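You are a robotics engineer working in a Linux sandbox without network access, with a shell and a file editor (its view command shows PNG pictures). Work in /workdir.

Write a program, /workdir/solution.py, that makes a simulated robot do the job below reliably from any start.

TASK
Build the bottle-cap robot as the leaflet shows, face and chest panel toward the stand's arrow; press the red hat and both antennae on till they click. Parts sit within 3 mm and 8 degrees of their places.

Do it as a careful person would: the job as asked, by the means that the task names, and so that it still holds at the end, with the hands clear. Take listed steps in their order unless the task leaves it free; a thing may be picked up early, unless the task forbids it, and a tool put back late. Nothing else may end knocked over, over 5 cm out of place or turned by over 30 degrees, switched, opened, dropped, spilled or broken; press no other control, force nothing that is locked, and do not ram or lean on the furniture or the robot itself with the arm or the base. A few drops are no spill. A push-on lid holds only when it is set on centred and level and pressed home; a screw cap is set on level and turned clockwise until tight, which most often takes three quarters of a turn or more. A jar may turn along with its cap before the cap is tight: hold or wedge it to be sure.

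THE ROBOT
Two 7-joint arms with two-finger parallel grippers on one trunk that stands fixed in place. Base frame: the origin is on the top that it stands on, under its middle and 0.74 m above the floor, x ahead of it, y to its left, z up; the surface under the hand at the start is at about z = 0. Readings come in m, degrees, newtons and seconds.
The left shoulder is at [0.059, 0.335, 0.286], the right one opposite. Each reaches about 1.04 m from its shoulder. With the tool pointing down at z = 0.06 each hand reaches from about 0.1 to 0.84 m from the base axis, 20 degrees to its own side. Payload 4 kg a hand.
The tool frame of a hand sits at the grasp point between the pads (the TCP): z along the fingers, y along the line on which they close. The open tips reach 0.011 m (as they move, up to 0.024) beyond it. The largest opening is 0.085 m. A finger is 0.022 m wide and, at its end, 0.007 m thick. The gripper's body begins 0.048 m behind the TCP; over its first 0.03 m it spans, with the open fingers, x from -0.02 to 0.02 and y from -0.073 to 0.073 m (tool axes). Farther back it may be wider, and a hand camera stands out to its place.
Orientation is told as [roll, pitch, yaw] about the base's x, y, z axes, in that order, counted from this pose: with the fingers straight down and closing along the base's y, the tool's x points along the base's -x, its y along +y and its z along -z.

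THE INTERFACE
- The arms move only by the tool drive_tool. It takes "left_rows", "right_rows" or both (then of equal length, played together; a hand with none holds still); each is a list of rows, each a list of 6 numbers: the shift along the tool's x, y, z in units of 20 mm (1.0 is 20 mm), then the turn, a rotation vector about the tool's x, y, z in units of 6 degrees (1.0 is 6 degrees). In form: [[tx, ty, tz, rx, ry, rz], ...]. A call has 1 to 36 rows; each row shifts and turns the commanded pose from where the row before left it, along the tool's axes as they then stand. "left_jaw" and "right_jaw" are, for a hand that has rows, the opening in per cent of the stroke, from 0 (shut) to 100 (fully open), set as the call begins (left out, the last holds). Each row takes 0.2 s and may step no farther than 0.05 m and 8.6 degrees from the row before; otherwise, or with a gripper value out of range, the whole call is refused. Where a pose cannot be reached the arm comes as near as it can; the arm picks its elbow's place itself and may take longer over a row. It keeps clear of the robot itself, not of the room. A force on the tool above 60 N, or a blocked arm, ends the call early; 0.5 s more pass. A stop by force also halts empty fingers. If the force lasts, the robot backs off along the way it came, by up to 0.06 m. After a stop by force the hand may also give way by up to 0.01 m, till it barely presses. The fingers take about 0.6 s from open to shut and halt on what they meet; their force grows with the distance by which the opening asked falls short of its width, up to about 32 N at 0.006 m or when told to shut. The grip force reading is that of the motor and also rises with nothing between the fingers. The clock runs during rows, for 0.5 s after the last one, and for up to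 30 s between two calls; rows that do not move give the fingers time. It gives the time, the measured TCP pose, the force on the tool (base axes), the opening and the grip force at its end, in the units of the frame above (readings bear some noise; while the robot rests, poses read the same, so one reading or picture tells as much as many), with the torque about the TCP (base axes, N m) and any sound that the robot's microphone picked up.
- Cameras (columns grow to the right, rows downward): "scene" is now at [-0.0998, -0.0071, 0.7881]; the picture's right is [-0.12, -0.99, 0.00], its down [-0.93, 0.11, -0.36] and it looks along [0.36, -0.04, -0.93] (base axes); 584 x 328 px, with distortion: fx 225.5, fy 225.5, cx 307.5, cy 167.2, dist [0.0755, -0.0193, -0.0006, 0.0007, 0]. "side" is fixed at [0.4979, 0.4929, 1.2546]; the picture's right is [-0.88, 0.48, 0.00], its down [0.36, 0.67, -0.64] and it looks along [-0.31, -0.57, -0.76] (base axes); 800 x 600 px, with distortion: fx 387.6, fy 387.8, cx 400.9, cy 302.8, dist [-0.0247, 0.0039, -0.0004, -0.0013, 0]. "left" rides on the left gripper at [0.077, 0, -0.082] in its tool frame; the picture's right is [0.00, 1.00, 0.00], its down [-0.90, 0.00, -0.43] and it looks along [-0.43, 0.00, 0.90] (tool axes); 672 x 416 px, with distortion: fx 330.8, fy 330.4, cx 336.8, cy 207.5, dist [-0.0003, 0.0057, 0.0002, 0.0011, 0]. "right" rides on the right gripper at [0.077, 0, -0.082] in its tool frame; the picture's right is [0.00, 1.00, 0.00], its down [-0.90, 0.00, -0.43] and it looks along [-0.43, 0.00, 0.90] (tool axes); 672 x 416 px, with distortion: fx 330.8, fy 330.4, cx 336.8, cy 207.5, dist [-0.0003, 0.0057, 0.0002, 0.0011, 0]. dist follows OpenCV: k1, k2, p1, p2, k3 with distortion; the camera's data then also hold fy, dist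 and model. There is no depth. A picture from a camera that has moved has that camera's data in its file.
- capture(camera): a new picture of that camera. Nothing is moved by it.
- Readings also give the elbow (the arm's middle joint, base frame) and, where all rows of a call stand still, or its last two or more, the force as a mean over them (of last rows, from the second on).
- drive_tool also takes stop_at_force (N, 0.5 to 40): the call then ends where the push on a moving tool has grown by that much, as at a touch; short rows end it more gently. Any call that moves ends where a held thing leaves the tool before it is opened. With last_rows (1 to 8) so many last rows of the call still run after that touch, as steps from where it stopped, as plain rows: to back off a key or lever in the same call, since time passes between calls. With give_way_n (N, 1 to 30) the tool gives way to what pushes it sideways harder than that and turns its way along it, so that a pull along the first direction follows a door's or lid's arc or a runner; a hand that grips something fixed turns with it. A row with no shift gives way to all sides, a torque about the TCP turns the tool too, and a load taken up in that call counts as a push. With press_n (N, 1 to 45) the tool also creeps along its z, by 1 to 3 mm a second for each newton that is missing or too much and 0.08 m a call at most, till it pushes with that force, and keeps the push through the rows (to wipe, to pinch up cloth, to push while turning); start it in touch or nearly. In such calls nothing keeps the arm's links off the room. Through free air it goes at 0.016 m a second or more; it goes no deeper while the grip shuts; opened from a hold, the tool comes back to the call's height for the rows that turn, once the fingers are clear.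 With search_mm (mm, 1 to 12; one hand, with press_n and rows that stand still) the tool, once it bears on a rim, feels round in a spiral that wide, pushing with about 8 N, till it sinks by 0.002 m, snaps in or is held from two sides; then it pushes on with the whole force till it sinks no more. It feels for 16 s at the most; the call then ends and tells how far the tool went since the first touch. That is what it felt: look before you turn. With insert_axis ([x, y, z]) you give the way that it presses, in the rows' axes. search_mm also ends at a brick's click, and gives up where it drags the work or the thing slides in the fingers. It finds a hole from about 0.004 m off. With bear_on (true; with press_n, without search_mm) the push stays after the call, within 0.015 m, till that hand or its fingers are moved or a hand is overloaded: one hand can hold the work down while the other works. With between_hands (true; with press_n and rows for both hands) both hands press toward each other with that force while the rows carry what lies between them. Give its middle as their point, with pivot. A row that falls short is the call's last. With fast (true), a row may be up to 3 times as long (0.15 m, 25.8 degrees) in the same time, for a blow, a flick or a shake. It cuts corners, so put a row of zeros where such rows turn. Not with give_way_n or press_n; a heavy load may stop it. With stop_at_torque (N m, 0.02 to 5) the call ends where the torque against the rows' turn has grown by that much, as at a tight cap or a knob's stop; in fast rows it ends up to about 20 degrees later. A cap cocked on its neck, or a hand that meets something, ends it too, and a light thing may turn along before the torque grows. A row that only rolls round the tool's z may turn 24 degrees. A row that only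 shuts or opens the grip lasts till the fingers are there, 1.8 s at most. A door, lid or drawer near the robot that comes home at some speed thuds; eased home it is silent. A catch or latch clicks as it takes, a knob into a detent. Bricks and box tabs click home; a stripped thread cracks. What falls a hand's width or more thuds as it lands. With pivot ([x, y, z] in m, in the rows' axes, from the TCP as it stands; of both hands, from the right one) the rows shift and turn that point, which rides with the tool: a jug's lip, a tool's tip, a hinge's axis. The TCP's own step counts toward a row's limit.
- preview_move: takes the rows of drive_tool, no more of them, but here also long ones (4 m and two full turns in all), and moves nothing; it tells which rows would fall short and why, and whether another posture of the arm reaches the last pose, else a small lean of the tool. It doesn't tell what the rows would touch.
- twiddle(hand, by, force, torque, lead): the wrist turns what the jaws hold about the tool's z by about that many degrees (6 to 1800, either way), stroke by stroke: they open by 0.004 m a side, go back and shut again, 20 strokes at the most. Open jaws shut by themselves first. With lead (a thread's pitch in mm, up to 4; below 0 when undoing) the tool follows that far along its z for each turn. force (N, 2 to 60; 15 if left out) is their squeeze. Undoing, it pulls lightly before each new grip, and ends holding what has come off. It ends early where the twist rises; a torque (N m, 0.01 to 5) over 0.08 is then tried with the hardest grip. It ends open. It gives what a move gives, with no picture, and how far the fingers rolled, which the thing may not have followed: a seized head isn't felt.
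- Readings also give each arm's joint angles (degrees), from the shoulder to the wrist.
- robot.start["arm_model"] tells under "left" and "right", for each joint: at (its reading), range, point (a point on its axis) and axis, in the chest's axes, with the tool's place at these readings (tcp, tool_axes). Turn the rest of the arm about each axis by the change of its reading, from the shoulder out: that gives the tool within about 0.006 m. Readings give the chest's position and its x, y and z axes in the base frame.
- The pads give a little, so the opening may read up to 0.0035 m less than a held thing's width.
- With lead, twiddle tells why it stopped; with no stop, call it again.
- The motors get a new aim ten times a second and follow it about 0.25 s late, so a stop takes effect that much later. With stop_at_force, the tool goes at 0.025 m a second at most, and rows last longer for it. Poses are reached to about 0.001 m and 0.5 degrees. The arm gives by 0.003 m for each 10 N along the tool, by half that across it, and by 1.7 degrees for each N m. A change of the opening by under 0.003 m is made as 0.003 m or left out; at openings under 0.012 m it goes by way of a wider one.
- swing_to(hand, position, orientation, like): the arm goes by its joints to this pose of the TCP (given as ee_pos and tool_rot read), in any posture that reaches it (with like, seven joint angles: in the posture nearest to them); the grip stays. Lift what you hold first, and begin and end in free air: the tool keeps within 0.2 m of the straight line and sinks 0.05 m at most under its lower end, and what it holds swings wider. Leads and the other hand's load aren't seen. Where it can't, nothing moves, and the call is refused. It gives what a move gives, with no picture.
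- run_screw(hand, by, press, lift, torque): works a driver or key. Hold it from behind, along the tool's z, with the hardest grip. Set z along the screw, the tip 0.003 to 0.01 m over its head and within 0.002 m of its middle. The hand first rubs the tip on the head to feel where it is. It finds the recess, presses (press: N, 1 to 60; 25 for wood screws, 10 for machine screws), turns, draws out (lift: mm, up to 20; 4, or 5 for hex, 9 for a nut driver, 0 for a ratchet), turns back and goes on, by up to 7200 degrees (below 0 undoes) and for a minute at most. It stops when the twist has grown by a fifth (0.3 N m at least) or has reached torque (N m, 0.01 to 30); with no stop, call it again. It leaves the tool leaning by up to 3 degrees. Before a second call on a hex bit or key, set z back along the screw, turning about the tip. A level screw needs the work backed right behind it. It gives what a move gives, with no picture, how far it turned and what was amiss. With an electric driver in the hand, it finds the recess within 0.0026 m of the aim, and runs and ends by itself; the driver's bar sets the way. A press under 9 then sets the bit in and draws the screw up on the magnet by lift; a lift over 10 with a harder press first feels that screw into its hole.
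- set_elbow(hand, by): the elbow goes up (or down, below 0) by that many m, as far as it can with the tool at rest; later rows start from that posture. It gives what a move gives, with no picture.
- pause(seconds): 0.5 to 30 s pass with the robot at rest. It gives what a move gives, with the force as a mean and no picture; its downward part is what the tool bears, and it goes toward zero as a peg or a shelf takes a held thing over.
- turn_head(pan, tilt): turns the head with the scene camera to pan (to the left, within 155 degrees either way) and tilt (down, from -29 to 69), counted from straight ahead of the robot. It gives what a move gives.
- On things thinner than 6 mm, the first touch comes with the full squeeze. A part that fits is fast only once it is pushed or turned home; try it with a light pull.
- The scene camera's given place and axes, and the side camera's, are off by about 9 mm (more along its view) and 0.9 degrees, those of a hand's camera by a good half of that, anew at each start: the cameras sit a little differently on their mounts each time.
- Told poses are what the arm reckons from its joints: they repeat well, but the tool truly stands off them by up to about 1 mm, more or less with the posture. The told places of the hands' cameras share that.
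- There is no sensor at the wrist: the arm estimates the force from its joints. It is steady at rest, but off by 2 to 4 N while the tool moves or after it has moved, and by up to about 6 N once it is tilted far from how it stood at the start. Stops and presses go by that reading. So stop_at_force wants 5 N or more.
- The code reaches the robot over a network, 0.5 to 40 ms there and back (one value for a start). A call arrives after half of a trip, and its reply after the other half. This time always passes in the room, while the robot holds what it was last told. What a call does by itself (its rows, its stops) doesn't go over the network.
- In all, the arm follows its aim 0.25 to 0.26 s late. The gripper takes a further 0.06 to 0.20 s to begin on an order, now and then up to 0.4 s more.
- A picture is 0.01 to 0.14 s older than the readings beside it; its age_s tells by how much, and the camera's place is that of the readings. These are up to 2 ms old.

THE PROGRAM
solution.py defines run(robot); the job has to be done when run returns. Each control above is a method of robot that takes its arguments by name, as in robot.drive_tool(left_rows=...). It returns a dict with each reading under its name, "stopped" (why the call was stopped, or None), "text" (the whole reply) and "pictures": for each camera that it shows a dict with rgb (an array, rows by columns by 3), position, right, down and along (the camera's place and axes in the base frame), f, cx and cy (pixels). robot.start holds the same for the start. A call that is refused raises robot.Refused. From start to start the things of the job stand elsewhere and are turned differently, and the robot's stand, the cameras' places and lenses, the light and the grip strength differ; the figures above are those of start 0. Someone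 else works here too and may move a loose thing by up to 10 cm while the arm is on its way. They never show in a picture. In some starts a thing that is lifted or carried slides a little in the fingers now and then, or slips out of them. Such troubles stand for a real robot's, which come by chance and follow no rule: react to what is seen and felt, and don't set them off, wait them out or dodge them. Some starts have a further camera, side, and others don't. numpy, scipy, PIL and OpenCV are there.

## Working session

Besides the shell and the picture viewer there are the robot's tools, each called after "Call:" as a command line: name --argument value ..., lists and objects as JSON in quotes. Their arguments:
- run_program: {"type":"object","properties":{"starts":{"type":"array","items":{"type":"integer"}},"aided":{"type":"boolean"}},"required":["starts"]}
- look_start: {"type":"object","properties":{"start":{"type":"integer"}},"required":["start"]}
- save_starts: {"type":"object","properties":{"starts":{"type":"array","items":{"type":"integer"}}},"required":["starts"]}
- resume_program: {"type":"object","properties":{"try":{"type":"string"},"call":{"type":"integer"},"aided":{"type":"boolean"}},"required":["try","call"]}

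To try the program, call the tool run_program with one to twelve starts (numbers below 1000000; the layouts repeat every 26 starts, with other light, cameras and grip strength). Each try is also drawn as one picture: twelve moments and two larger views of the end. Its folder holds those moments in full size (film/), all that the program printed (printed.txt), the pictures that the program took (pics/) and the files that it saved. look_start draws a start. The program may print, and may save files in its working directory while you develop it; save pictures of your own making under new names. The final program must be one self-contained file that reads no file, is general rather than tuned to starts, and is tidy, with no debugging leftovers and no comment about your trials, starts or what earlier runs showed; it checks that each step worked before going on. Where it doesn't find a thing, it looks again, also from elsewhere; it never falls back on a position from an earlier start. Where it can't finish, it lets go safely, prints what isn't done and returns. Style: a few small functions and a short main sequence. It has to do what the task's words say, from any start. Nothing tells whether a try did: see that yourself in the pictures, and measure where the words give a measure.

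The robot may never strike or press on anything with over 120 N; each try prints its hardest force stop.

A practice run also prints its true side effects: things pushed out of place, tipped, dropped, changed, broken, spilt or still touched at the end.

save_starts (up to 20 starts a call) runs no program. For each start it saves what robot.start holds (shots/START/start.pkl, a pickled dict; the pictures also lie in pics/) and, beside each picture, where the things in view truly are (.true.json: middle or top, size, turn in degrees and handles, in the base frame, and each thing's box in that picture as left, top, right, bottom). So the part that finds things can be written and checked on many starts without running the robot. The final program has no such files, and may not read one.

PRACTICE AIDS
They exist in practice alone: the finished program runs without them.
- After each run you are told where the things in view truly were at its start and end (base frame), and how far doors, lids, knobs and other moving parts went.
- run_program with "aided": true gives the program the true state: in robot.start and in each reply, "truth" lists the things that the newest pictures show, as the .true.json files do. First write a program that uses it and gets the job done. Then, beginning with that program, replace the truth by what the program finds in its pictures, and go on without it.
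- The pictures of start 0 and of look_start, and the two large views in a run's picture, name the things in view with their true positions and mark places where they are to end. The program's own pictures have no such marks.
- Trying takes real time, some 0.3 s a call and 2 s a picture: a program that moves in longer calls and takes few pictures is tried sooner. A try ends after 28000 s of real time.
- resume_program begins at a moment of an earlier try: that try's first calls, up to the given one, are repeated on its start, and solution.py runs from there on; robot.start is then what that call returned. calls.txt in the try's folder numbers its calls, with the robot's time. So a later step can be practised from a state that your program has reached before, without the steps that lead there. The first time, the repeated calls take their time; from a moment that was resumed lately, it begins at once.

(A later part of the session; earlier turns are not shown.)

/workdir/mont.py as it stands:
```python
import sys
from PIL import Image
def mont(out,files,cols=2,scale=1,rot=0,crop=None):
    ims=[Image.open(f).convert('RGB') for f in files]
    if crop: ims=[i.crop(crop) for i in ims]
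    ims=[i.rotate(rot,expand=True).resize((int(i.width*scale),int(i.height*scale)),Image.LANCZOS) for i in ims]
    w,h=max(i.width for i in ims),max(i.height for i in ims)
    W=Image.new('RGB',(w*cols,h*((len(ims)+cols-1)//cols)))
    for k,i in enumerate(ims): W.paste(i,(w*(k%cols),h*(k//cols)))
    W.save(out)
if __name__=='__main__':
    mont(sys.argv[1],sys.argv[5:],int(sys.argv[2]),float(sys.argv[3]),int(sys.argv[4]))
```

View /workdir/v/a.png

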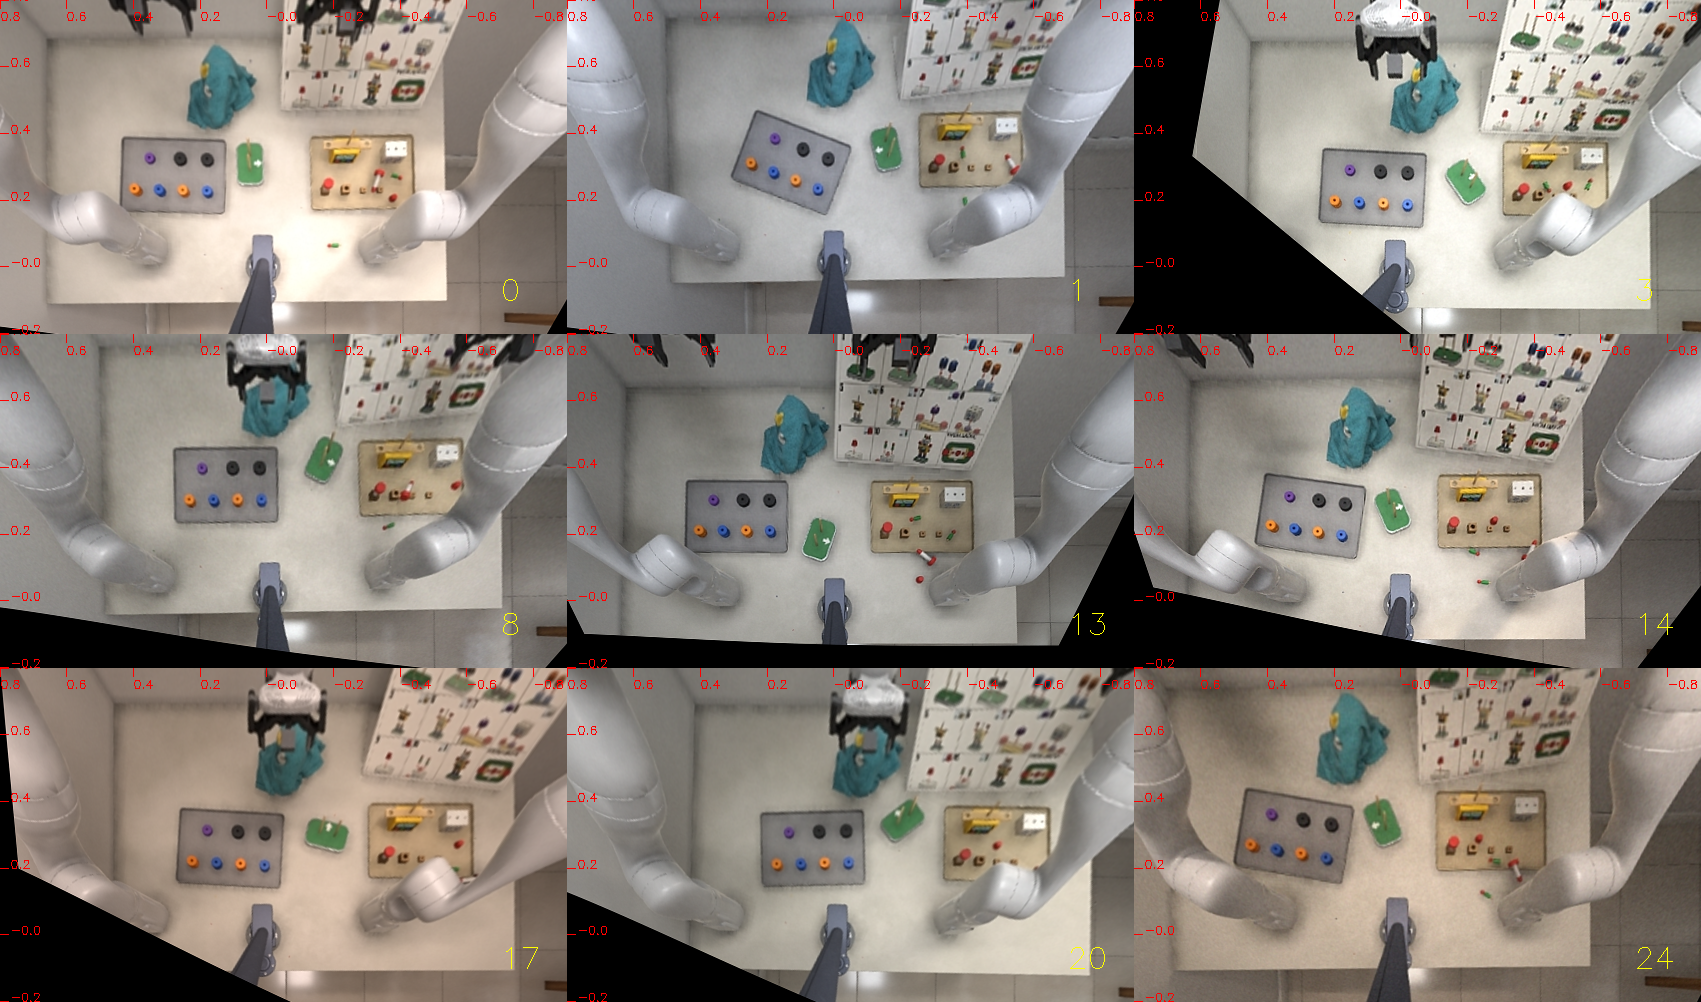

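```bash
cd /workdir
cat > lib1.py <<'E'
import numpy as np, cv2, pickle
from scipy.spatial.transform import Rotation as Rot
np.set_printoptions(suppress=True,precision=4,linewidth=200)
R0=np.diag([-1.,1.,-1.])
def rot(ax,a): return Rot.from_euler(ax,a,degrees=True).as_matrix()
def rpy(r,p,y): return rot('xyz',[r,p,y])@R0
def aim(az,lean=0):
    "camera on the side az; lean>0: wrist leans to the camera's side"
    return rpy(0,-lean,az+180)
class Hand:
    def __init__(s,robot,side):
        s.robot,s.side=robot,side; s.sign=1 if side=='right' else -1
        s.sh=np.array([0.06,-0.33*s.sign,0.2857]); s.read(robot.start); s.cp,s.cR=s.p,s.R; s.log=[]
    def read(s,r):
        s.r=r; s.p=np.array(r[s.side+'_ee_pos']); s.R=rpy(*r[s.side+'_tool_rot']); s.q=np.array(r[s.side+'_joint angles'])
        return r
    def ik(s,p,R):
        w=p-0.3095*R[:,2]-s.sh; rho=np.hypot(*w[:2]); az=np.arctan2(w[1],w[0])+s.sign*np.arcsin(min(1,0.0246/rho))
        h=np.sqrt(max(rho**2-0.0246**2,0)); d=np.hypot(h,w[2]); a,b=0.4208,0.3143
        q4=np.arccos(np.clip((d*d-a*a-b*b)/(2*a*b),-1,1)); q2=np.arctan2(h,w[2])-np.arctan2(b*np.sin(q4),a+b*np.cos(q4))
        M=rot('y',np.degrees(q2+q4)).T@rot('z',np.degrees(az)).T@R@rot('z',180)
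        x,y,z=Rot.from_matrix(M).as_euler('ZYZ',degrees=True)
        if abs(x)>120: x,y,z=(x+360)%360-180,-y,(z+360)%360-180
        return np.array([s.sign*np.degrees(az),np.degrees(q2),0,np.degrees(q4),-s.sign*x,y,-s.sign*z])
    def say(s,w,p):
        r=s.r;print(s.side,w,p,'->',s.p,r[s.side+'_tool_rot'],s.q.round().astype(int),r['stopped'],r[s.side+'_force'],r[s.side+'_opening'],r['time'],[l for l in r['text'].split('\n') if 'reach' in l or 'sound' in l])
    def swing(s,p,R):
        p=np.array(p,float); q=s.ik(p,R)
        try: s.read(s.robot.swing_to(hand=s.side,position=p.tolist(),orientation=Rot.from_matrix(R@R0).as_euler('xyz',degrees=True).tolist(),like=q.tolist()))
        except s.robot.Refused as e: print('REFUSED',p,q.round(),e); return False
        s.cp,s.cR=p,R; s.say('swing %s'%q.round().astype(int),p); return True
    def go(s,p,R=None,jaw=None,step=0.04,**kw):
        p=np.array(p,float); R=s.cR if R is None else R
        rv=Rot.from_matrix(s.cR.T@R).as_rotvec(degrees=True)
        n=max(1,int(np.ceil(max(np.linalg.norm(p-s.cp)/step,np.linalg.norm(rv)/8))))
        rows=[];C=s.cR.copy()
        for i in range(n):
            rows.append([float(x) for x in (*(C.T@(p-s.cp)/n/0.02),*(rv/n/6))]); C=C@Rot.from_rotvec(rv/n,degrees=True).as_matrix()
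        a={s.side+'_rows':rows}
        if jaw is not None: a[s.side+'_jaw']=jaw
        r=s.read(s.robot.drive_tool(**a,**kw))
        s.cp,s.cR=(s.p,s.R) if r['stopped'] or 'reach' in r['text'] or kw.get('press_n') else (p,R)
        s.say('go',p); return r
    def snap(s,tag=''):
        s.robot.pause(seconds=0.5)
        r=s.read(s.robot.capture(camera=s.side)); s.log.append((tag,r)); pickle.dump(s.log,open(s.side+'.pkl','wb')); return r
    def viewpose(s,target,az,elev,dist):
        R=aim(az,90-elev-25.5); d=np.array([np.cos(np.radians(az))*np.cos(np.radians(elev)),np.sin(np.radians(az))*np.cos(np.radians(elev)),np.sin(np.radians(elev))])
        return np.array(target)+dist*d-R@[0.077,0,-0.082],R
    def view(s,target,az,elev,dist,tag=''):
        if s.swing(*s.viewpose(target,az,elev,dist)): s.snap(tag)
E
cat lib1.py > solution.py; cat >> solution.py <<'E'
def run(robot):
    L,R=Hand(robot,'left'),Hand(robot,'right')
    st=[0.308,0.037,0.04]
    R.swing([0.33,-0.35,0.3],aim(-90))
    L.swing([0.3,0.1,0.3],aim(90))
    for a,e,d in ((90,80,0.24),(90,45,0.22),(0,65,0.24),(-45,50,0.24),(-90,60,0.24),(-150,65,0.24)): L.view(st,a,e,d,'stand')
    L.view([0.324,0.2,0.01],-60,65,0.2,'caps'); L.view([0.324,0.25,0.01],0,65,0.17,'caps'); L.view([0.324,0.3,0.01],20,35,0.17,'caps')
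    L.view([0.226,0.2,0.01],0,45,0.17,'legs'); L.view([0.226,0.2,0.01],-70,45,0.17,'legs')
    L.swing([0.33,0.3,0.3],aim(0))
    R.swing([0.33,-0.2,0.3],aim(-90))
    for a,e,d in ((-90,80,0.24),(-90,45,0.22),(0,65,0.24),(45,50,0.24),(90,60,0.24),(150,65,0.24)): R.view(st,a,e,d,'stand')
    R.swing([0.3,-0.15,0.25],aim(130))
    b=[0.332,-0.235,0.07]
    R.view(b,130,50,0.24,'body');R.view(b,90,65,0.24,'body');R.view(b,0,80,0.24,'body');R.view(b,0,55,0.24,'body');R.view(b,-60,60,0.24,'body');R.view(b,-120,45,0.24,'body')
    b=[0.334,-0.382,0.03]
    R.view(b,-120,45,0.2,'head');R.view(b,-90,60,0.17,'head');R.view(b,0,70,0.17,'head')
    b=[0.255,-0.37,0.01]
    R.view(b,0,65,0.19,'parts');R.view(b,-45,45,0.17,'parts');R.view([0.22,-0.39,0.01],-70,35,0.16,'parts');R.view([0.23,-0.3,0.01],0,60,0.22,'parts')
    R.swing([0.3,-0.2,0.25],aim(40))
    R.view([0.228,-0.2,0.03],80,45,0.2,'arm')
    R.view([0.066,-0.212,0.0],60,45,0.2,'ant')
    R.swing([0.3,-0.2,0.25],aim(0))
    L.view([0.3,-0.2,0.33],90,30,0.36,'gripper')
    R.go(R.cp,jaw=0); L.snap('gripper')
    R.swing([0.3,-0.2,0.25],aim(-90)); L.snap('gripper'); R.snap('shut')
    for j in (15,35,50,100): R.go(R.cp,jaw=j); L.snap('gripper'); R.snap('jaw%d'%j)
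E
```

```text
(no output)
```

Call:
run_program --starts '[0]' --aided true

```text
start 0: the program crashed; ended at 30 s after 5 calls; force stops 0; side effects: none; picture: runs/006_start0/film.png
truly, at the start (base frame, m): robot stand middle [0.308, 0.037, 0.051], turned 0.0 degrees; wide bottle cap middle [0.322, 0.164, 0.011], turned -92.0 degrees; blue leg piece middle [0.224, 0.162, 0.016], turned -92.0 degrees; orange leg piece middle [0.231, 0.372, 0.016], turned -92.0 degrees; robot arm middle [0.228, -0.184, 0.035], turned -89.0 degrees; wide bottle cap middle [0.325, 0.244, 0.011], turned -92.0 degrees; blue leg piece middle [0.229, 0.302, 0.016], turned -92.0 degrees; orange leg piece middle [0.226, 0.232, 0.016], turned -92.0 degrees; robot arm middle [0.252, -0.336, 0.014], turned 70.0 degrees; robot body middle [0.332, -0.235, 0.067], turned -89.0 degrees; bottle cap middle [0.328, 0.334, 0.01], turned -92.0 degrees; robot head middle [0.334, -0.382, 0.024], turned -89.0 degrees; antenna middle [0.271, -0.396, 0.01], turned -20.0 degrees; antenna middle [0.066, -0.212, 0.006], turned -179.0 degrees; toothpaste cap middle [0.206, -0.387, 0.013], turned 78.0 degrees; robot leaflet middle [0.571, -0.265, 0.133], turned -89.0 degrees
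truly, at the end (base frame, m): robot stand middle [0.308, 0.037, 0.051], turned 0.0 degrees; wide bottle cap middle [0.322, 0.164, 0.011], turned -92.0 degrees; blue leg piece middle [0.224, 0.162, 0.016], turned -92.0 degrees; orange leg piece middle [0.231, 0.372, 0.016], turned -92.0 degrees; robot arm middle [0.228, -0.184, 0.035], turned -89.0 degrees; wide bottle cap middle [0.325, 0.244, 0.011], turned -92.0 degrees; blue leg piece middle [0.229, 0.302, 0.016], turned -92.0 degrees; orange leg piece middle [0.226, 0.232, 0.016], turned -92.0 degrees; robot arm middle [0.252, -0.336, 0.014], turned 70.0 degrees; robot body middle [0.332, -0.235, 0.067], turned -89.0 degrees; bottle cap middle [0.328, 0.334, 0.01], turned -92.0 degrees; robot head middle [0.334, -0.382, 0.024], turned -89.0 degrees; antenna middle [0.271, -0.396, 0.01], turned -20.0 degrees; antenna middle [0.066, -0.212, 0.006], turned -179.0 degrees; toothpaste cap middle [0.206, -0.387, 0.013], turned 78.0 degrees; teal painting t-shirt middle [0.513, 0.121, 0.037], its own corners (two of the hem, then the upper outer ends) [[0.433, 0.122, 0.002], [0.507, 0.132, 0.001], [0.562, 0.027, 0.001], [0.459, 0.204, 0.001]], the middle of its top edge [0.597, 0.107, 0.005], 19% lying open
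right swing [  1  -4   0 112   0  72 -91] [ 0.33 -0.35  0.3 ] -> [ 0.3304 -0.3506  0.3   ] [0.0, 0.2, 90.1] [ -6  -4  -1 112   0  72 -86] None [1.3, 0.2, 0.1] 0.0851 12.1 []
left swing [  48    4    0  103    0   72 -138] [0.3 0.1 0.3] -> [0.2996 0.1004 0.2994] [0.1, 0.0, -89.9] [  43    4   -1  103    0   72 -134] None [1.3, 2.4, -0.4] 0.0851 26.8 []
left swing [  60   29    0   96    8   69 -154] [0.308  0.0264 0.1768] -> [0.3082 0.0259 0.176 ] [-0.2, 15.7, -90.0] [  58   29    1   96    8   69 -151] None [-0.1, 1.7, 1.5] 0.0851 28.6 []
Traceback (most recent call last):
  File "solution.py", line 57, in run
    for a,e,d in ((90,80,0.24),(90,45,0.22),(0,65,0.24),(-45,50,0.24),(-90,60,0.24),(-150,65,0.24)): L.view(st,a,e,d,'stand')
                                                                                                     ~~~~~~^^^^^^^^^^^^^^^^^^
  File "solution.py", line 51, in view
    if s.swing(*s.viewpose(target,az,elev,dist)): s.snap(tag)
                                                  ~~~~~~^^^^^
  File "solution.py", line 46, in snap
    r=s.read(s.robot.capture(camera=s.side)); s.log.append((tag,r)); pickle.dump(s.log,open(s.side+'.pkl','wb')); return r
  File "solution.py", line 15, in read
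    s.r=r; s.p=np.array(r[s.side+'_ee_pos']); s.R=rpy(*r[s.side+'_tool_rot']); s.q=np.array(r[s.side+'_joint angles'])
                        ~^^^^^^^^^^^^^^^^^^
KeyError: 'left_ee_pos'
```

```bash
cd /workdir; D=$(ls -d runs/* | tail -1); ls $D; cat $D/printed.txt | cut -c1-220 | awk 'NR<12 || /REF/'
```

```text
calls.txt
film
film.png
pics
printed.txt
solution.py
right swing [  1  -4   0 112   0  72 -91] [ 0.33 -0.35  0.3 ] -> [ 0.3304 -0.3506  0.3   ] [0.0, 0.2, 90.1] [ -6  -4  -1 112   0  72 -86] None [1.3, 0.2, 0.1] 0.0851 12.1 []
left swing [  48    4    0  103    0   72 -138] [0.3 0.1 0.3] -> [0.2996 0.1004 0.2994] [0.1, 0.0, -89.9] [  43    4   -1  103    0   72 -134] None [1.3, 2.4, -0.4] 0.0851 26.8 []
left swing [  60   29    0   96    8   69 -154] [0.308  0.0264 0.1768] -> [0.3082 0.0259 0.176 ] [-0.2, 15.7, -90.0] [  58   29    1   96    8   69 -151] None [-0.1, 1.7, 1.5] 0.0851 28.6 []
Traceback (most recent call last):
  File "solution.py", line 57, in run
    for a,e,d in ((90,80,0.24),(90,45,0.22),(0,65,0.24),(-45,50,0.24),(-90,60,0.24),(-150,65,0.24)): L.view(st,a,e,d,'stand')
                                                                                                     ~~~~~~^^^^^^^^^^^^^^^^^^
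```

```bash
cd /workdir; python3 - <<'E'
import pickle,numpy as np
from scipy.spatial.transform import Rotation as Rot
np.set_printoptions(suppress=True,precision=4)
s=pickle.load(open('shots/0/start.pkl','rb'))
for side in ('right','left'):
    m=s['arm_model'][side]; P=np.array(m['point']+[m['tcp']]); A=np.array(m['axis']); T=np.array(m['tool_axes']).T
    for i in range(7):
        R=Rot.from_rotvec(A[i]/np.linalg.norm(A[i])*-m['at'][i],degrees=True).as_matrix()
        P[i+1:]=(P[i+1:]-P[i])@R.T+P[i]; A[i+1:]=A[i+1:]@R.T; T=R@T
    print(np.c_[P,np.r_[A,[[0,0,0]]]],T)
E
sed -i 's/r=s.read(s.robot.capture(camera=s.side)); s.log/r={**s.r,**s.robot.capture(camera=s.side)}; s.log/; s/        s.robot.pause(seconds=0.5)/        s.read(s.robot.pause(seconds=0.5))/; s/+s.sign\*np.arcsin(min(1,0.0246\/rho))//; s/rho\*\*2-0.0246\*\*2/rho**2/' lib1.py solution.py
```

```text
[[ 0.06   -0.33   -0.1283  0.      0.      1.    ]
 [ 0.06   -0.3354  0.     -0.0001  1.      0.    ]
 [ 0.06   -0.3417  0.2104 -0.     -0.     -1.    ]
 [ 0.06   -0.3354  0.4208 -0.0001  1.     -0.0001]
 [ 0.06   -0.329   0.6293  0.     -0.0001 -1.    ]
 [ 0.0599 -0.3288  0.7352 -0.0002  1.     -0.0001]
 [ 0.0599 -0.3286  0.9027  0.0001 -0.     -1.    ]
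 [ 0.0599 -0.3286  1.0447  0.      0.      0.    ]] [[-1.      0.0001 -0.0001]
 [-0.0001 -1.      0.    ]
 [-0.0002  0.      1.    ]]
[[ 0.06    0.33   -0.1283  0.      0.     -1.    ]
 [ 0.06    0.3354  0.     -0.0001  1.      0.    ]
 [ 0.06    0.3417  0.2104 -0.0001 -0.      1.    ]
 [ 0.06    0.3353  0.4208  0.0001  1.     -0.    ]
 [ 0.0599  0.329   0.6292 -0.0001  0.0001  1.    ]
 [ 0.0599  0.3289  0.7351 -0.      1.     -0.0001]
 [ 0.0599  0.3287  0.9026 -0.0001  0.0001  1.    ]
 [ 0.0599  0.3286  1.0446  0.      0.      0.    ]] [[-1.     -0.0001 -0.0001]
 [ 0.0001 -1.      0.0001]
 [-0.0001  0.0001  1.    ]]
```

Call:
run_program --starts '[0]' --aided true

```text
start 0: the program ran to its end; ended at 192 s after 134 calls; force stops 0; side effects: none; picture: runs/007_start0/film.png
truly, at the start (base frame, m): robot stand middle [0.308, 0.037, 0.051], turned 0.0 degrees; wide bottle cap middle [0.322, 0.164, 0.011], turned -92.0 degrees; blue leg piece middle [0.224, 0.162, 0.016], turned -92.0 degrees; orange leg piece middle [0.231, 0.372, 0.016], turned -92.0 degrees; robot arm middle [0.228, -0.184, 0.035], turned -89.0 degrees; wide bottle cap middle [0.325, 0.244, 0.011], turned -92.0 degrees; blue leg piece middle [0.229, 0.302, 0.016], turned -92.0 degrees; orange leg piece middle [0.226, 0.232, 0.016], turned -92.0 degrees; robot arm middle [0.252, -0.336, 0.014], turned 70.0 degrees; robot body middle [0.332, -0.235, 0.067], turned -89.0 degrees; bottle cap middle [0.328, 0.334, 0.01], turned -92.0 degrees; robot head middle [0.334, -0.382, 0.024], turned -89.0 degrees; antenna middle [0.271, -0.396, 0.01], turned -20.0 degrees; antenna middle [0.066, -0.212, 0.006], turned -179.0 degrees; toothpaste cap middle [0.206, -0.387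, 0.013], turned 78.0 degrees; robot leaflet middle [0.571, -0.265, 0.133], turned -89.0 degrees
truly, at the end (base frame, m): robot stand middle [0.308, 0.037, 0.051], turned 0.0 degrees; wide bottle cap middle [0.322, 0.164, 0.011], turned -92.0 degrees; blue leg piece middle [0.224, 0.162, 0.016], turned -92.0 degrees; orange leg piece middle [0.231, 0.372, 0.016], turned -92.0 degrees; robot arm middle [0.228, -0.184, 0.035], turned -89.0 degrees; wide bottle cap middle [0.325, 0.244, 0.011], turned -92.0 degrees; blue leg piece middle [0.229, 0.302, 0.016], turned -92.0 degrees; orange leg piece middle [0.226, 0.232, 0.016], turned -92.0 degrees; robot arm middle [0.252, -0.336, 0.014], turned 70.0 degrees; robot body middle [0.332, -0.235, 0.067], turned -89.0 degrees; bottle cap middle [0.328, 0.334, 0.01], turned -92.0 degrees; robot head middle [0.334, -0.382, 0.024], turned -89.0 degrees; antenna middle [0.271, -0.396, 0.01], turned -20.0 degrees; antenna middle [0.066, -0.212, 0.006], turned -179.0 degrees; toothpaste cap middle [0.206, -0.387, 0.013], turned 78.0 degrees; beige parts tray middle [0.284, -0.298, 0.014], turned -89.0 degrees
] [-0.2, 0.4, -179.8] [-62  23 -64 145  42  31 -37] None [1.2, 1.0, 0.3] 0.0851 139.3 []
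right swing [-24  27   0 131 -10  41 -12] [ 0.2693 -0.3843  0.0786] -> [ 0.2694 -0.384   0.0787] [-0.2, -19.4, 135.2] [-24  27   1 131 -11  41 -11] None [0.9, 1.6, 0.0] 0.0851 143.8 []
right swing [-46  33   0 131 -17  45  -9] [ 0.2281 -0.4122  0.0683] -> [ 0.2279 -0.4128  0.0683] [-0.1, -29.6, 110.2] [-45  33   1 131 -17  45  -8] None [0.9, 0.4, 0.7] 0.0851 146.5 []
right swing [  8   8   0 141  -1  36  -7] [ 0.2568 -0.3     0.1248] -> [ 0.2565 -0.3     0.1255] [0.1, -4.3, 179.9] [  5   8  -3 141   0  36  -8] None [0.9, -0.4, 0.6] 0.0851 150.5 []
right swing [ 28  -1   0 119   0  62  12] [ 0.3  -0.2   0.25] -> [ 0.2996 -0.1999  0.2499] [0.2, -0.2, -139.8] [ 20   0  -8 118   0  62  12] None [0.4, 0.9, -0.5] 0.0851 153.6 []
right swing [ 55  23   0 124  11  52  17] [ 0.2352 -0.1592  0.1198] -> [ 0.2354 -0.1591  0.1194] [0.0, -19.6, -99.9] [ 53  23  -2 124  11  52  17] None [1.4, -0.9, -0.7] 0.0851 155.7 []
right swing [ 72  21   0 140  -6  39  -6] [ 0.0867 -0.1761  0.0898] -> [ 0.0866 -0.1764  0.09  ] [0.1, -19.3, -120.0] [ 71  21  -1 140  -6  38  -7] None [2.4, 0.5, 0.0] 0.0851 158.7 []
right swing [ 28  -1   0 119   0  62 -28] [ 0.3  -0.2   0.25] -> [ 0.3001 -0.1999  0.2505] [-0.2, -0.2, 180.0] [ 34  -1   6 119   0  62 -28] None [0.6, 0.2, 0.9] 0.0851 162.3 []
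left swing [  32   -4    0   87  -29   78 -121] [0.3    0.0019 0.486 ] -> [0.2998 0.0021 0.4855] [0.1, -34.6, -90.2] [  28   -4   -4   87  -30   78 -120] None [1.1, 1.3, -0.7] 0.0851 168.7 []
right go [ 0.3  -0.2   0.25] -> [ 0.2998 -0.1996  0.2501] [-0.1, -0.2, -179.9] [ 35  -1   6 119   0  62 -28] None [0.7, 0.2, 0.9] 0.0 171.2 []
right swing [  28   -1    0  119    0   62 -118] [ 0.3  -0.2   0.25] -> [ 0.3    -0.1999  0.2494] [0.0, -0.1, 90.2] [  32   -1    4  119    0   62 -118] None [0.5, -0.5, -0.3] 0.0 177.4 []
right go [ 0.3  -0.2   0.25] -> [ 0.3    -0.1999  0.2494] [0.0, -0.1, 89.9] [  32   -1    4  119    0   62 -118] None [1.1, -0.4, -0.3] 0.0129 180.4 []
right go [ 0.3  -0.2   0.25] -> [ 0.2998 -0.2     0.2497] [0.0, -0.1, 89.9] [  32   -1    4  119    0   62 -118] None [0.9, -1.2, 0.1] 0.0299 183.5 []
right go [ 0.3  -0.2   0.25] -> [ 0.2998 -0.2     0.2497] [0.0, -0.1, 89.9] [  32   -1    4  119    0   62 -118] None [0.9, -1.1, 0.0] 0.0428 186.5 []
right go [ 0.3  -0.2   0.25] -> [ 0.2998 -0.2     0.2497] [0.0, -0.1, 89.9] [  32   -1    4  119    0   62 -118] None [1.0, -1.1, 0.0] 0.0851 189.7 []
```

```bash
cd /workdir; D=$(ls -d runs/* | tail -1); ls $D; cat $D/printed.txt | cut -c1-220 | awk 'NR<8 || /REF/'
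```

```text
calls.txt
film
film.png
left.pkl
pics
printed.txt
right.pkl
solution.py
right swing [ -4  -4   0 112   0  72 -86] [ 0.33 -0.35  0.3 ] -> [ 0.3297 -0.3498  0.3002] [-0.1, 0.0, 90.1] [ -6  -4  -2 112   0  72 -85] None [1.2, 0.1, -0.1] 0.0851 12.1 []
left swing [  44    5    0  103    0   72 -134] [0.3 0.1 0.3] -> [0.2999 0.1008 0.2997] [0.1, -0.1, -90.2] [  37    5   -7  103    1   72 -134] None [0.9, 2.1, -0.3] 0.0851 26.8 []
left swing [  57   29    0   96    9   68 -152] [0.308  0.0264 0.1768] -> [0.3084 0.0258 0.1764] [0.1, 15.6, -89.7] [  58   29    1   96    9   68 -151] None [0.0, 1.5, 1.3] 0.0851 28.6 []
left swing [ 28  14   0 131 -36  30 -88] [0.308  0.0926 0.144 ] -> [0.308  0.0922 0.1439] [-0.2, -19.4, -89.8] [ 28  14   0 131 -36  30 -88] None [-0.6, 0.2, 0.8] 0.0851 33.5 []
left swing [ 47  21   0 107   0  52 -48] [0.3331 0.037  0.1748] -> [0.3332 0.0369 0.1748] [-0.2, 0.6, -179.9] [ 47  21   0 107   1  52 -48] None [-2.7, 1.0, -0.1] 0.0851 37.2 []
left swing [49 36  0 84 -1 74 -3] [ 0.3499 -0.0049  0.1637] -> [ 0.35   -0.005   0.1635] [0.0, -14.5, 134.9] [48 36  0 84 -1 74 -3] None [-0.9, 1.3, 1.0] 0.0851 41.1 []
left swing [ 55  25   0 101   3  57  33] [0.308  0.0002 0.1721] -> [0.3078 0.     0.1723] [0.1, -4.7, 89.9] [ 53  25  -2 101   4  58  32] None [1.0, 0.6, 0.7] 0.0851 44.6 []
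```

```bash
cd /workdir; D=runs/007_start0; ls $D/pics/*.png | xargs -n1 basename | tr '\n' ' '; L=($(ls $D/pics/*left.png)); R=($(ls $D/pics/*right.png)); python3 mont.py v/a.png 3 1 180 ${L[2]} ${L[8]} ${L[9]} ${L[10]} ${L[12]} ${L[13]} ${L[14]} ${L[18]} ${R[22]};  python3 mont.py v/b.png 3 1 180 ${R[7]} ${R[8]} ${R[9]} ${R[12]} ${R[13]} ${R[14]} ${R[16]} ${R[17]} ${R[18]} ${R[19]} ${R[20]} ${R[21]}
```

```text
000_left.png 000_right.png 000_scene.png 000_side.png 007_left.png 011_left.png 014_left.png 018_left.png 021_left.png 025_left.png 029_left.png 032_left.png 036_left.png 039_left.png 043_left.png 049_right.png 053_right.png 057_right.png 060_right.png 064_right.png 068_right.png 072_right.png 076_right.png 080_right.png 083_right.png 087_right.png 090_right.png 094_right.png 097_right.png 101_right.png 104_right.png 108_right.png 111_right.png 115_right.png 119_right.png 123_right.png 128_left.png 131_left.png 135_left.png 137_right.png 140_left.png 142_right.png 145_left.png 147_right.png 150_left.png 153_right.png 156_left.png 158_right.png 
```

View /workdir/v/a.png

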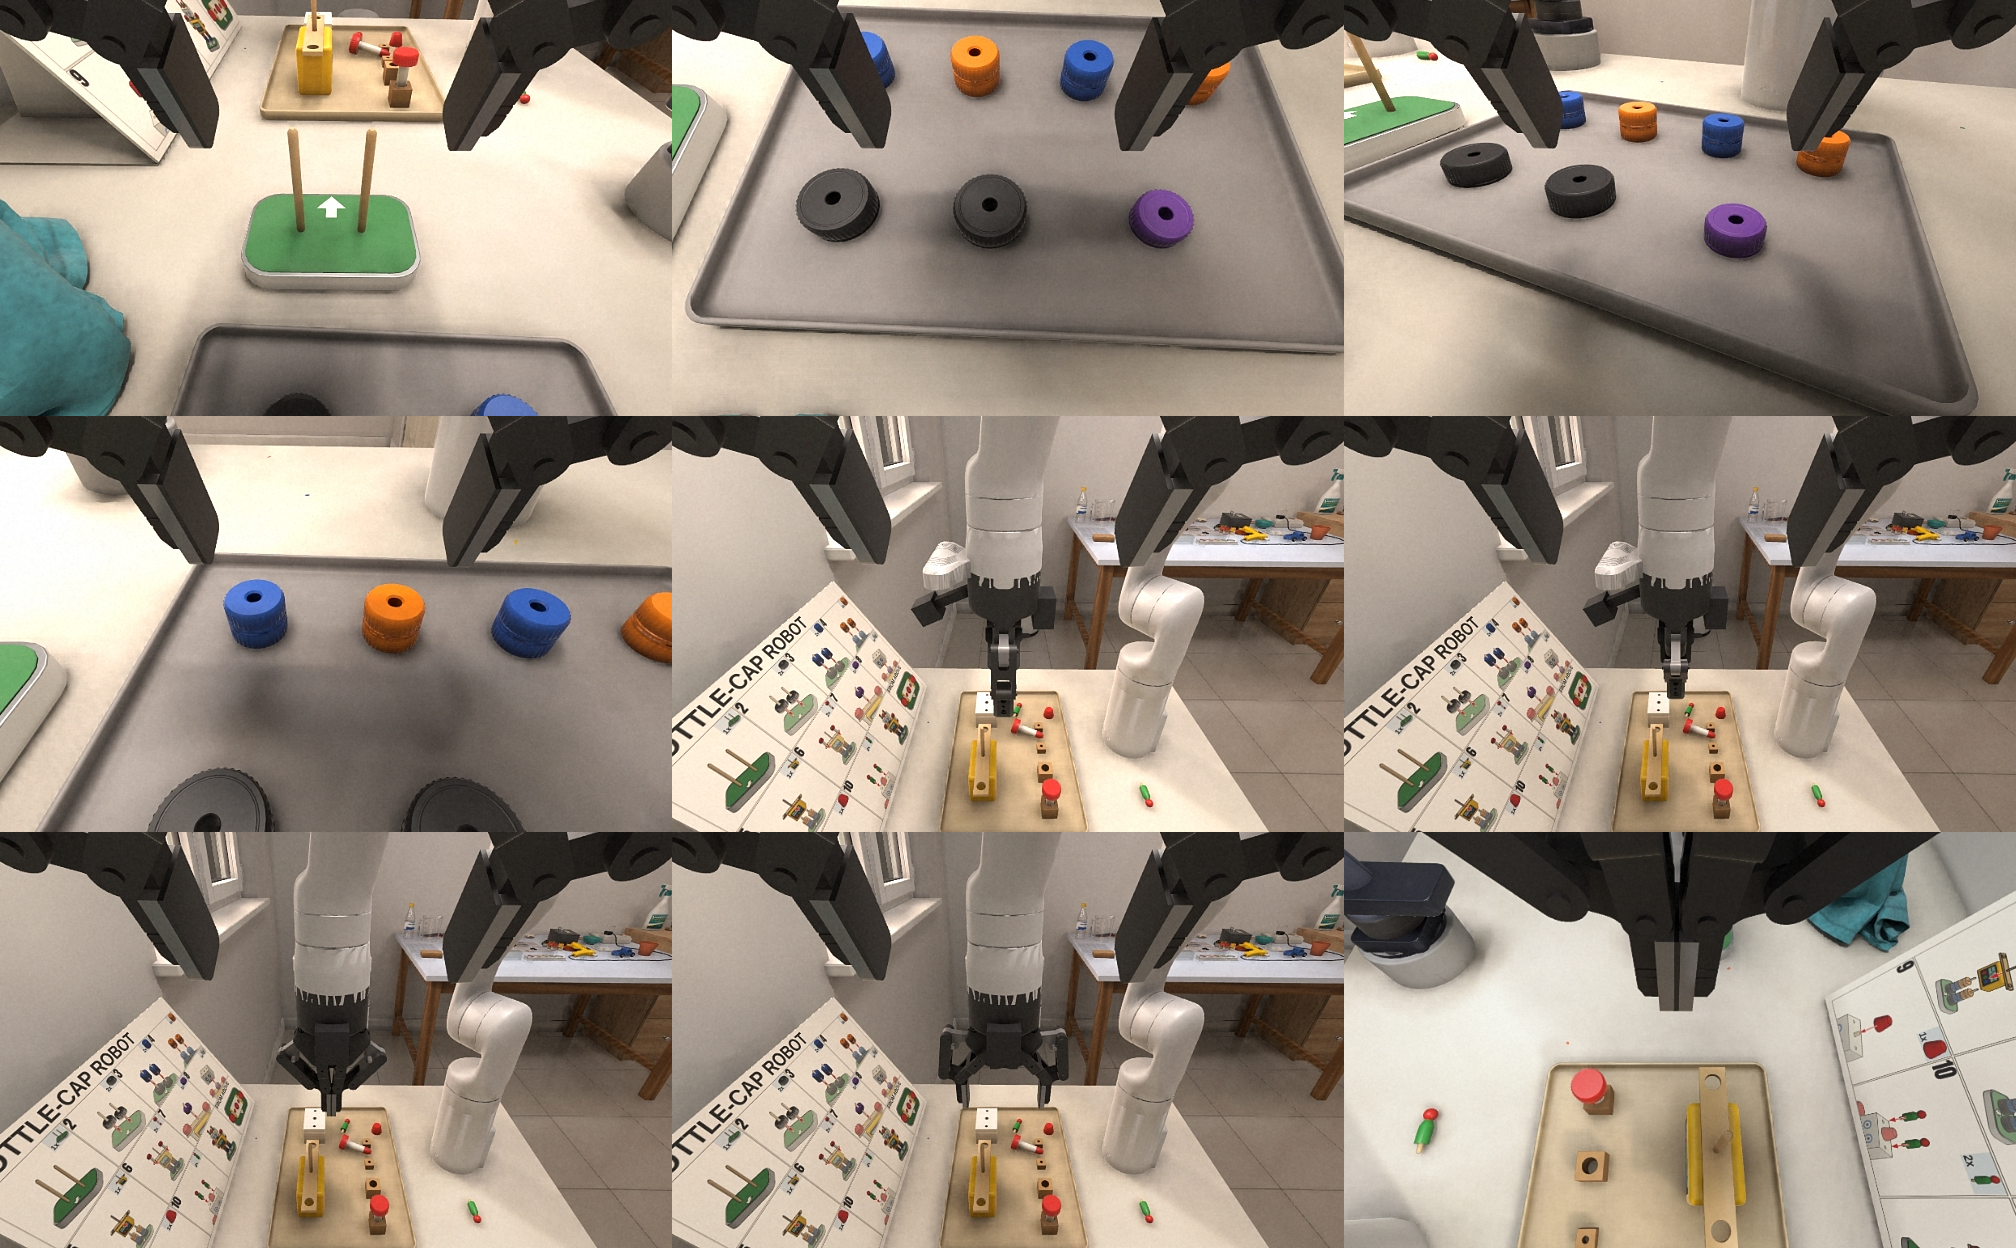

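View /workdir/v/b.png

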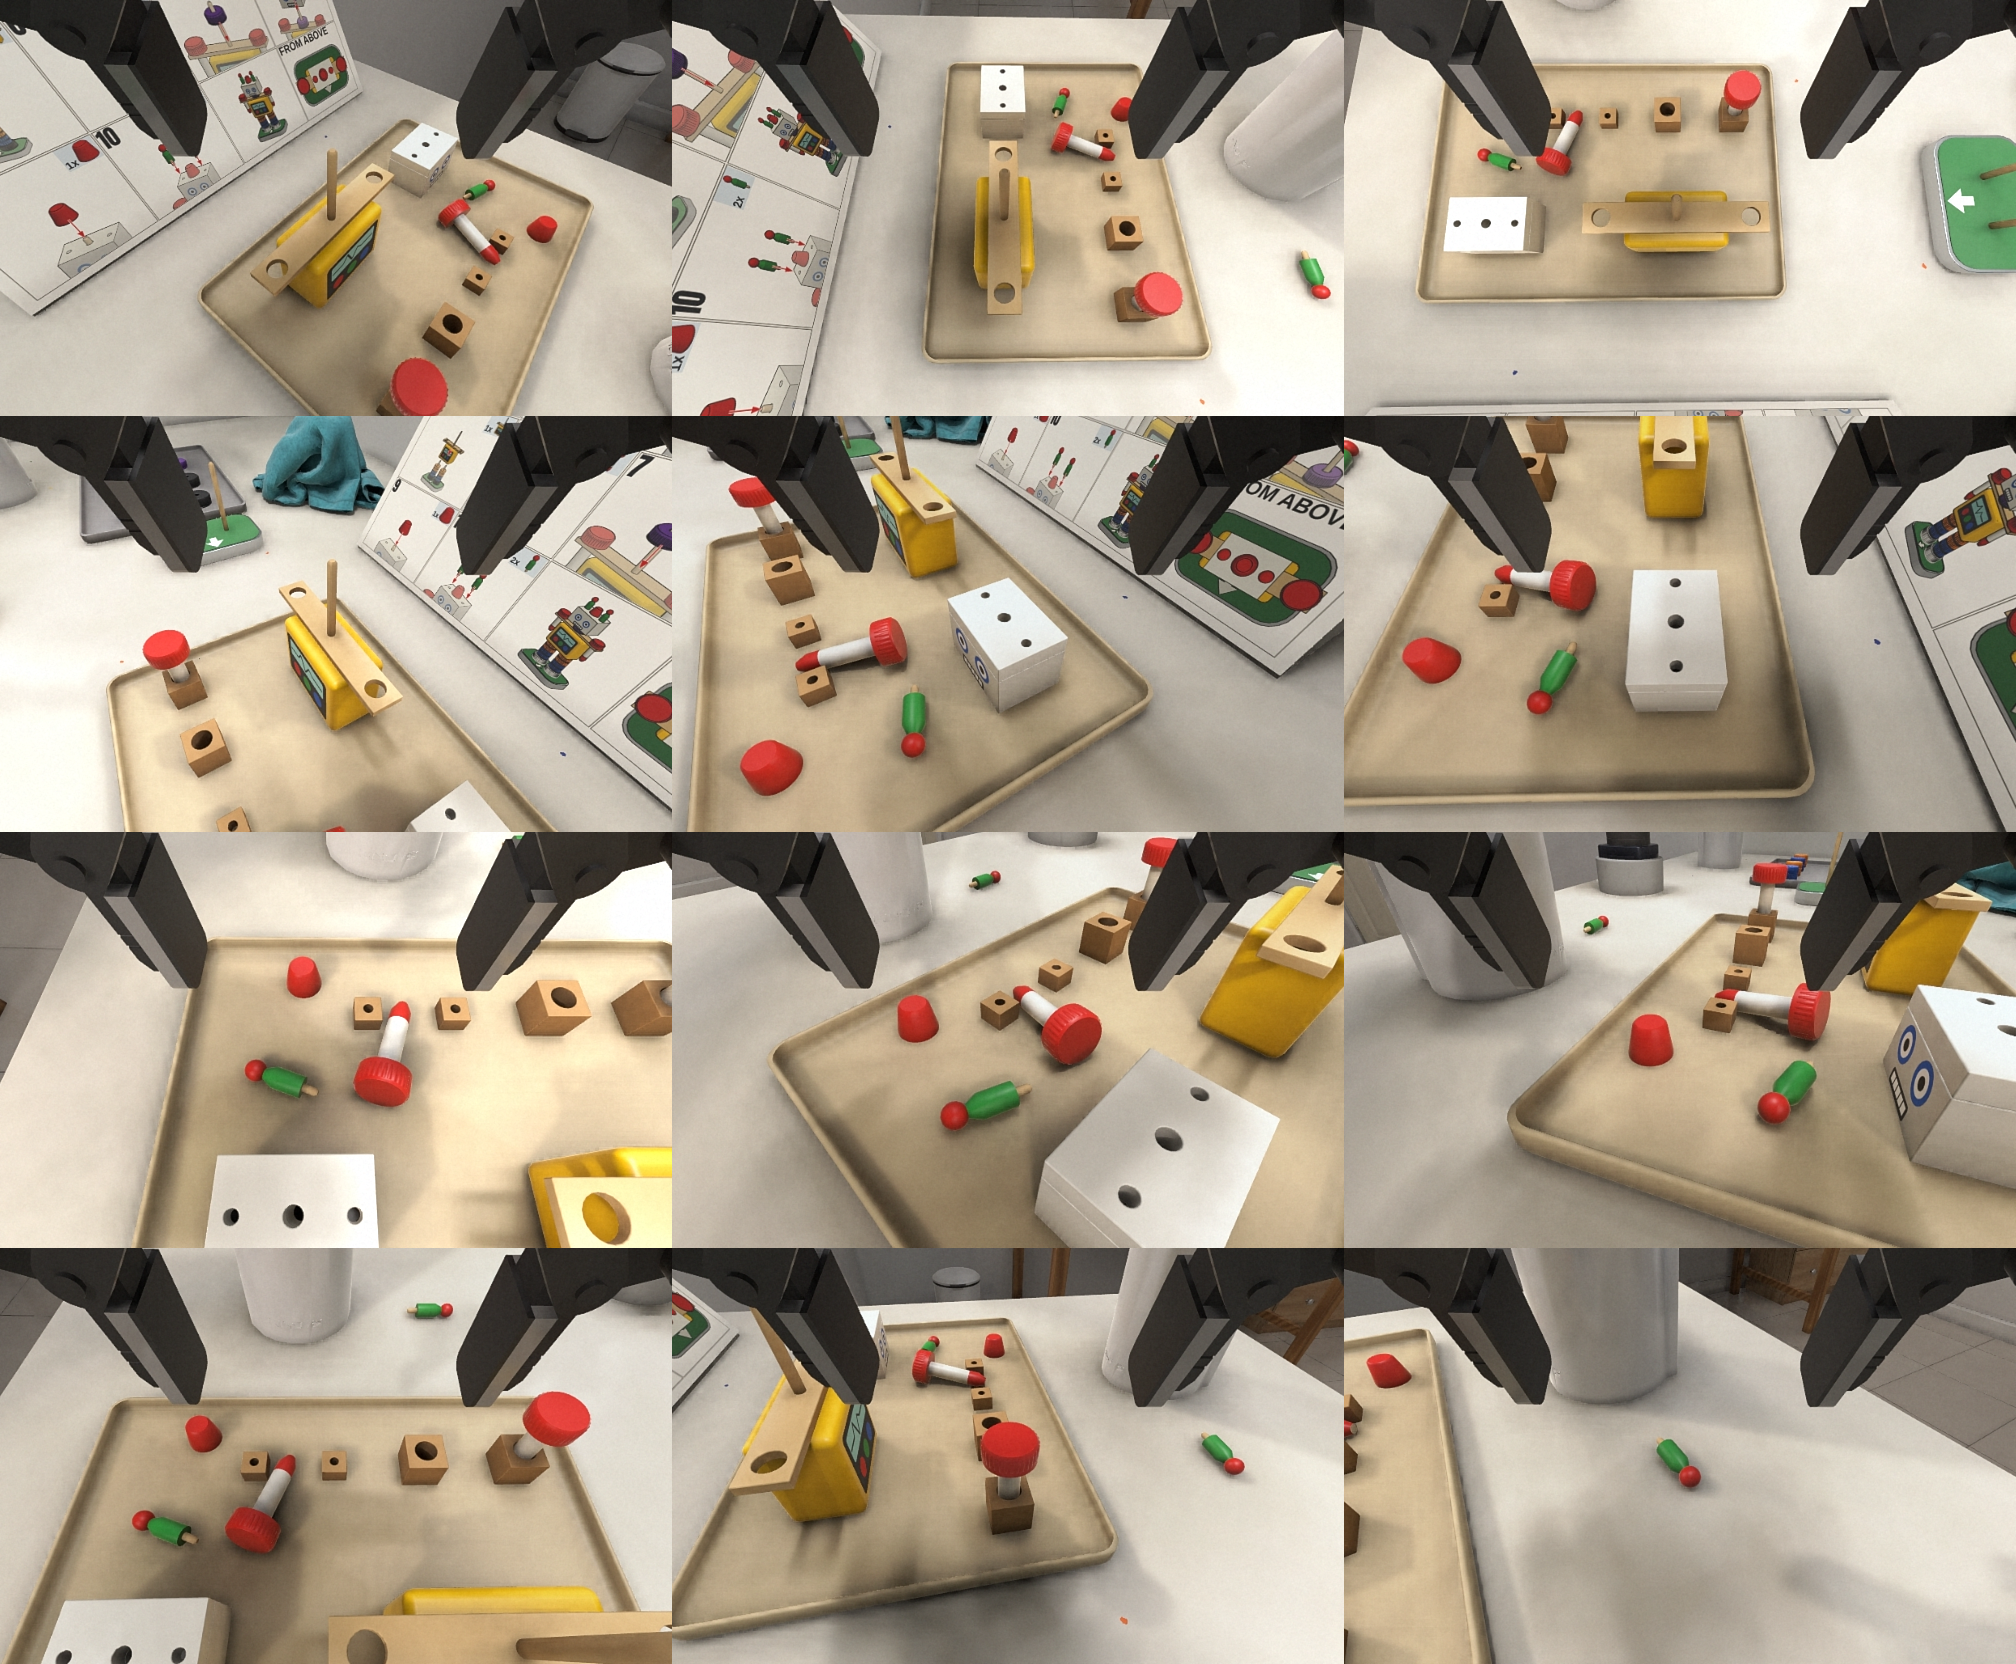

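```bash
cd /workdir; cat > crop.py <<'E'
import sys,cv2,numpy as np
def crops(out,items,cols=4,size=400):
    ims=[]
    for f,x,y,w in items:
        im=cv2.imread(f) if isinstance(f,str) else f
        im=im[::-1,::-1]
        c=cv2.getRectSubPix(np.ascontiguousarray(im),(w,w),(x,y))
        ims.append(cv2.resize(c,(size,size),interpolation=cv2.INTER_CUBIC))
    while len(ims)%cols: ims.append(ims[0]*0)
    cv2.imwrite(out,np.vstack([np.hstack(ims[k:k+cols]) for k in range(0,len(ims),cols)]))
E
python3 -c "
from crop import crops
P='runs/007_start0/pics/'
crops('v/a.png',[(P+'011_left.png',331,210,200),(P+'032_left.png',318,210,100),(P+'036_left.png',391,230,80),(P+'039_left.png',393,200,90),(P+'101_right.png',314,272,100),(P+'101_right.png',385,190,110),(P+'104_right.png',306,205,70),(P+'111_right.png',338,230,130),(P+'087_right.png',340,220,190),(P+'090_right.png',336,225,150),(P+'111_right.png',130,200,170),(P+'128_left.png',310,210,220)],4,420)"
```

```text
(no output)
```

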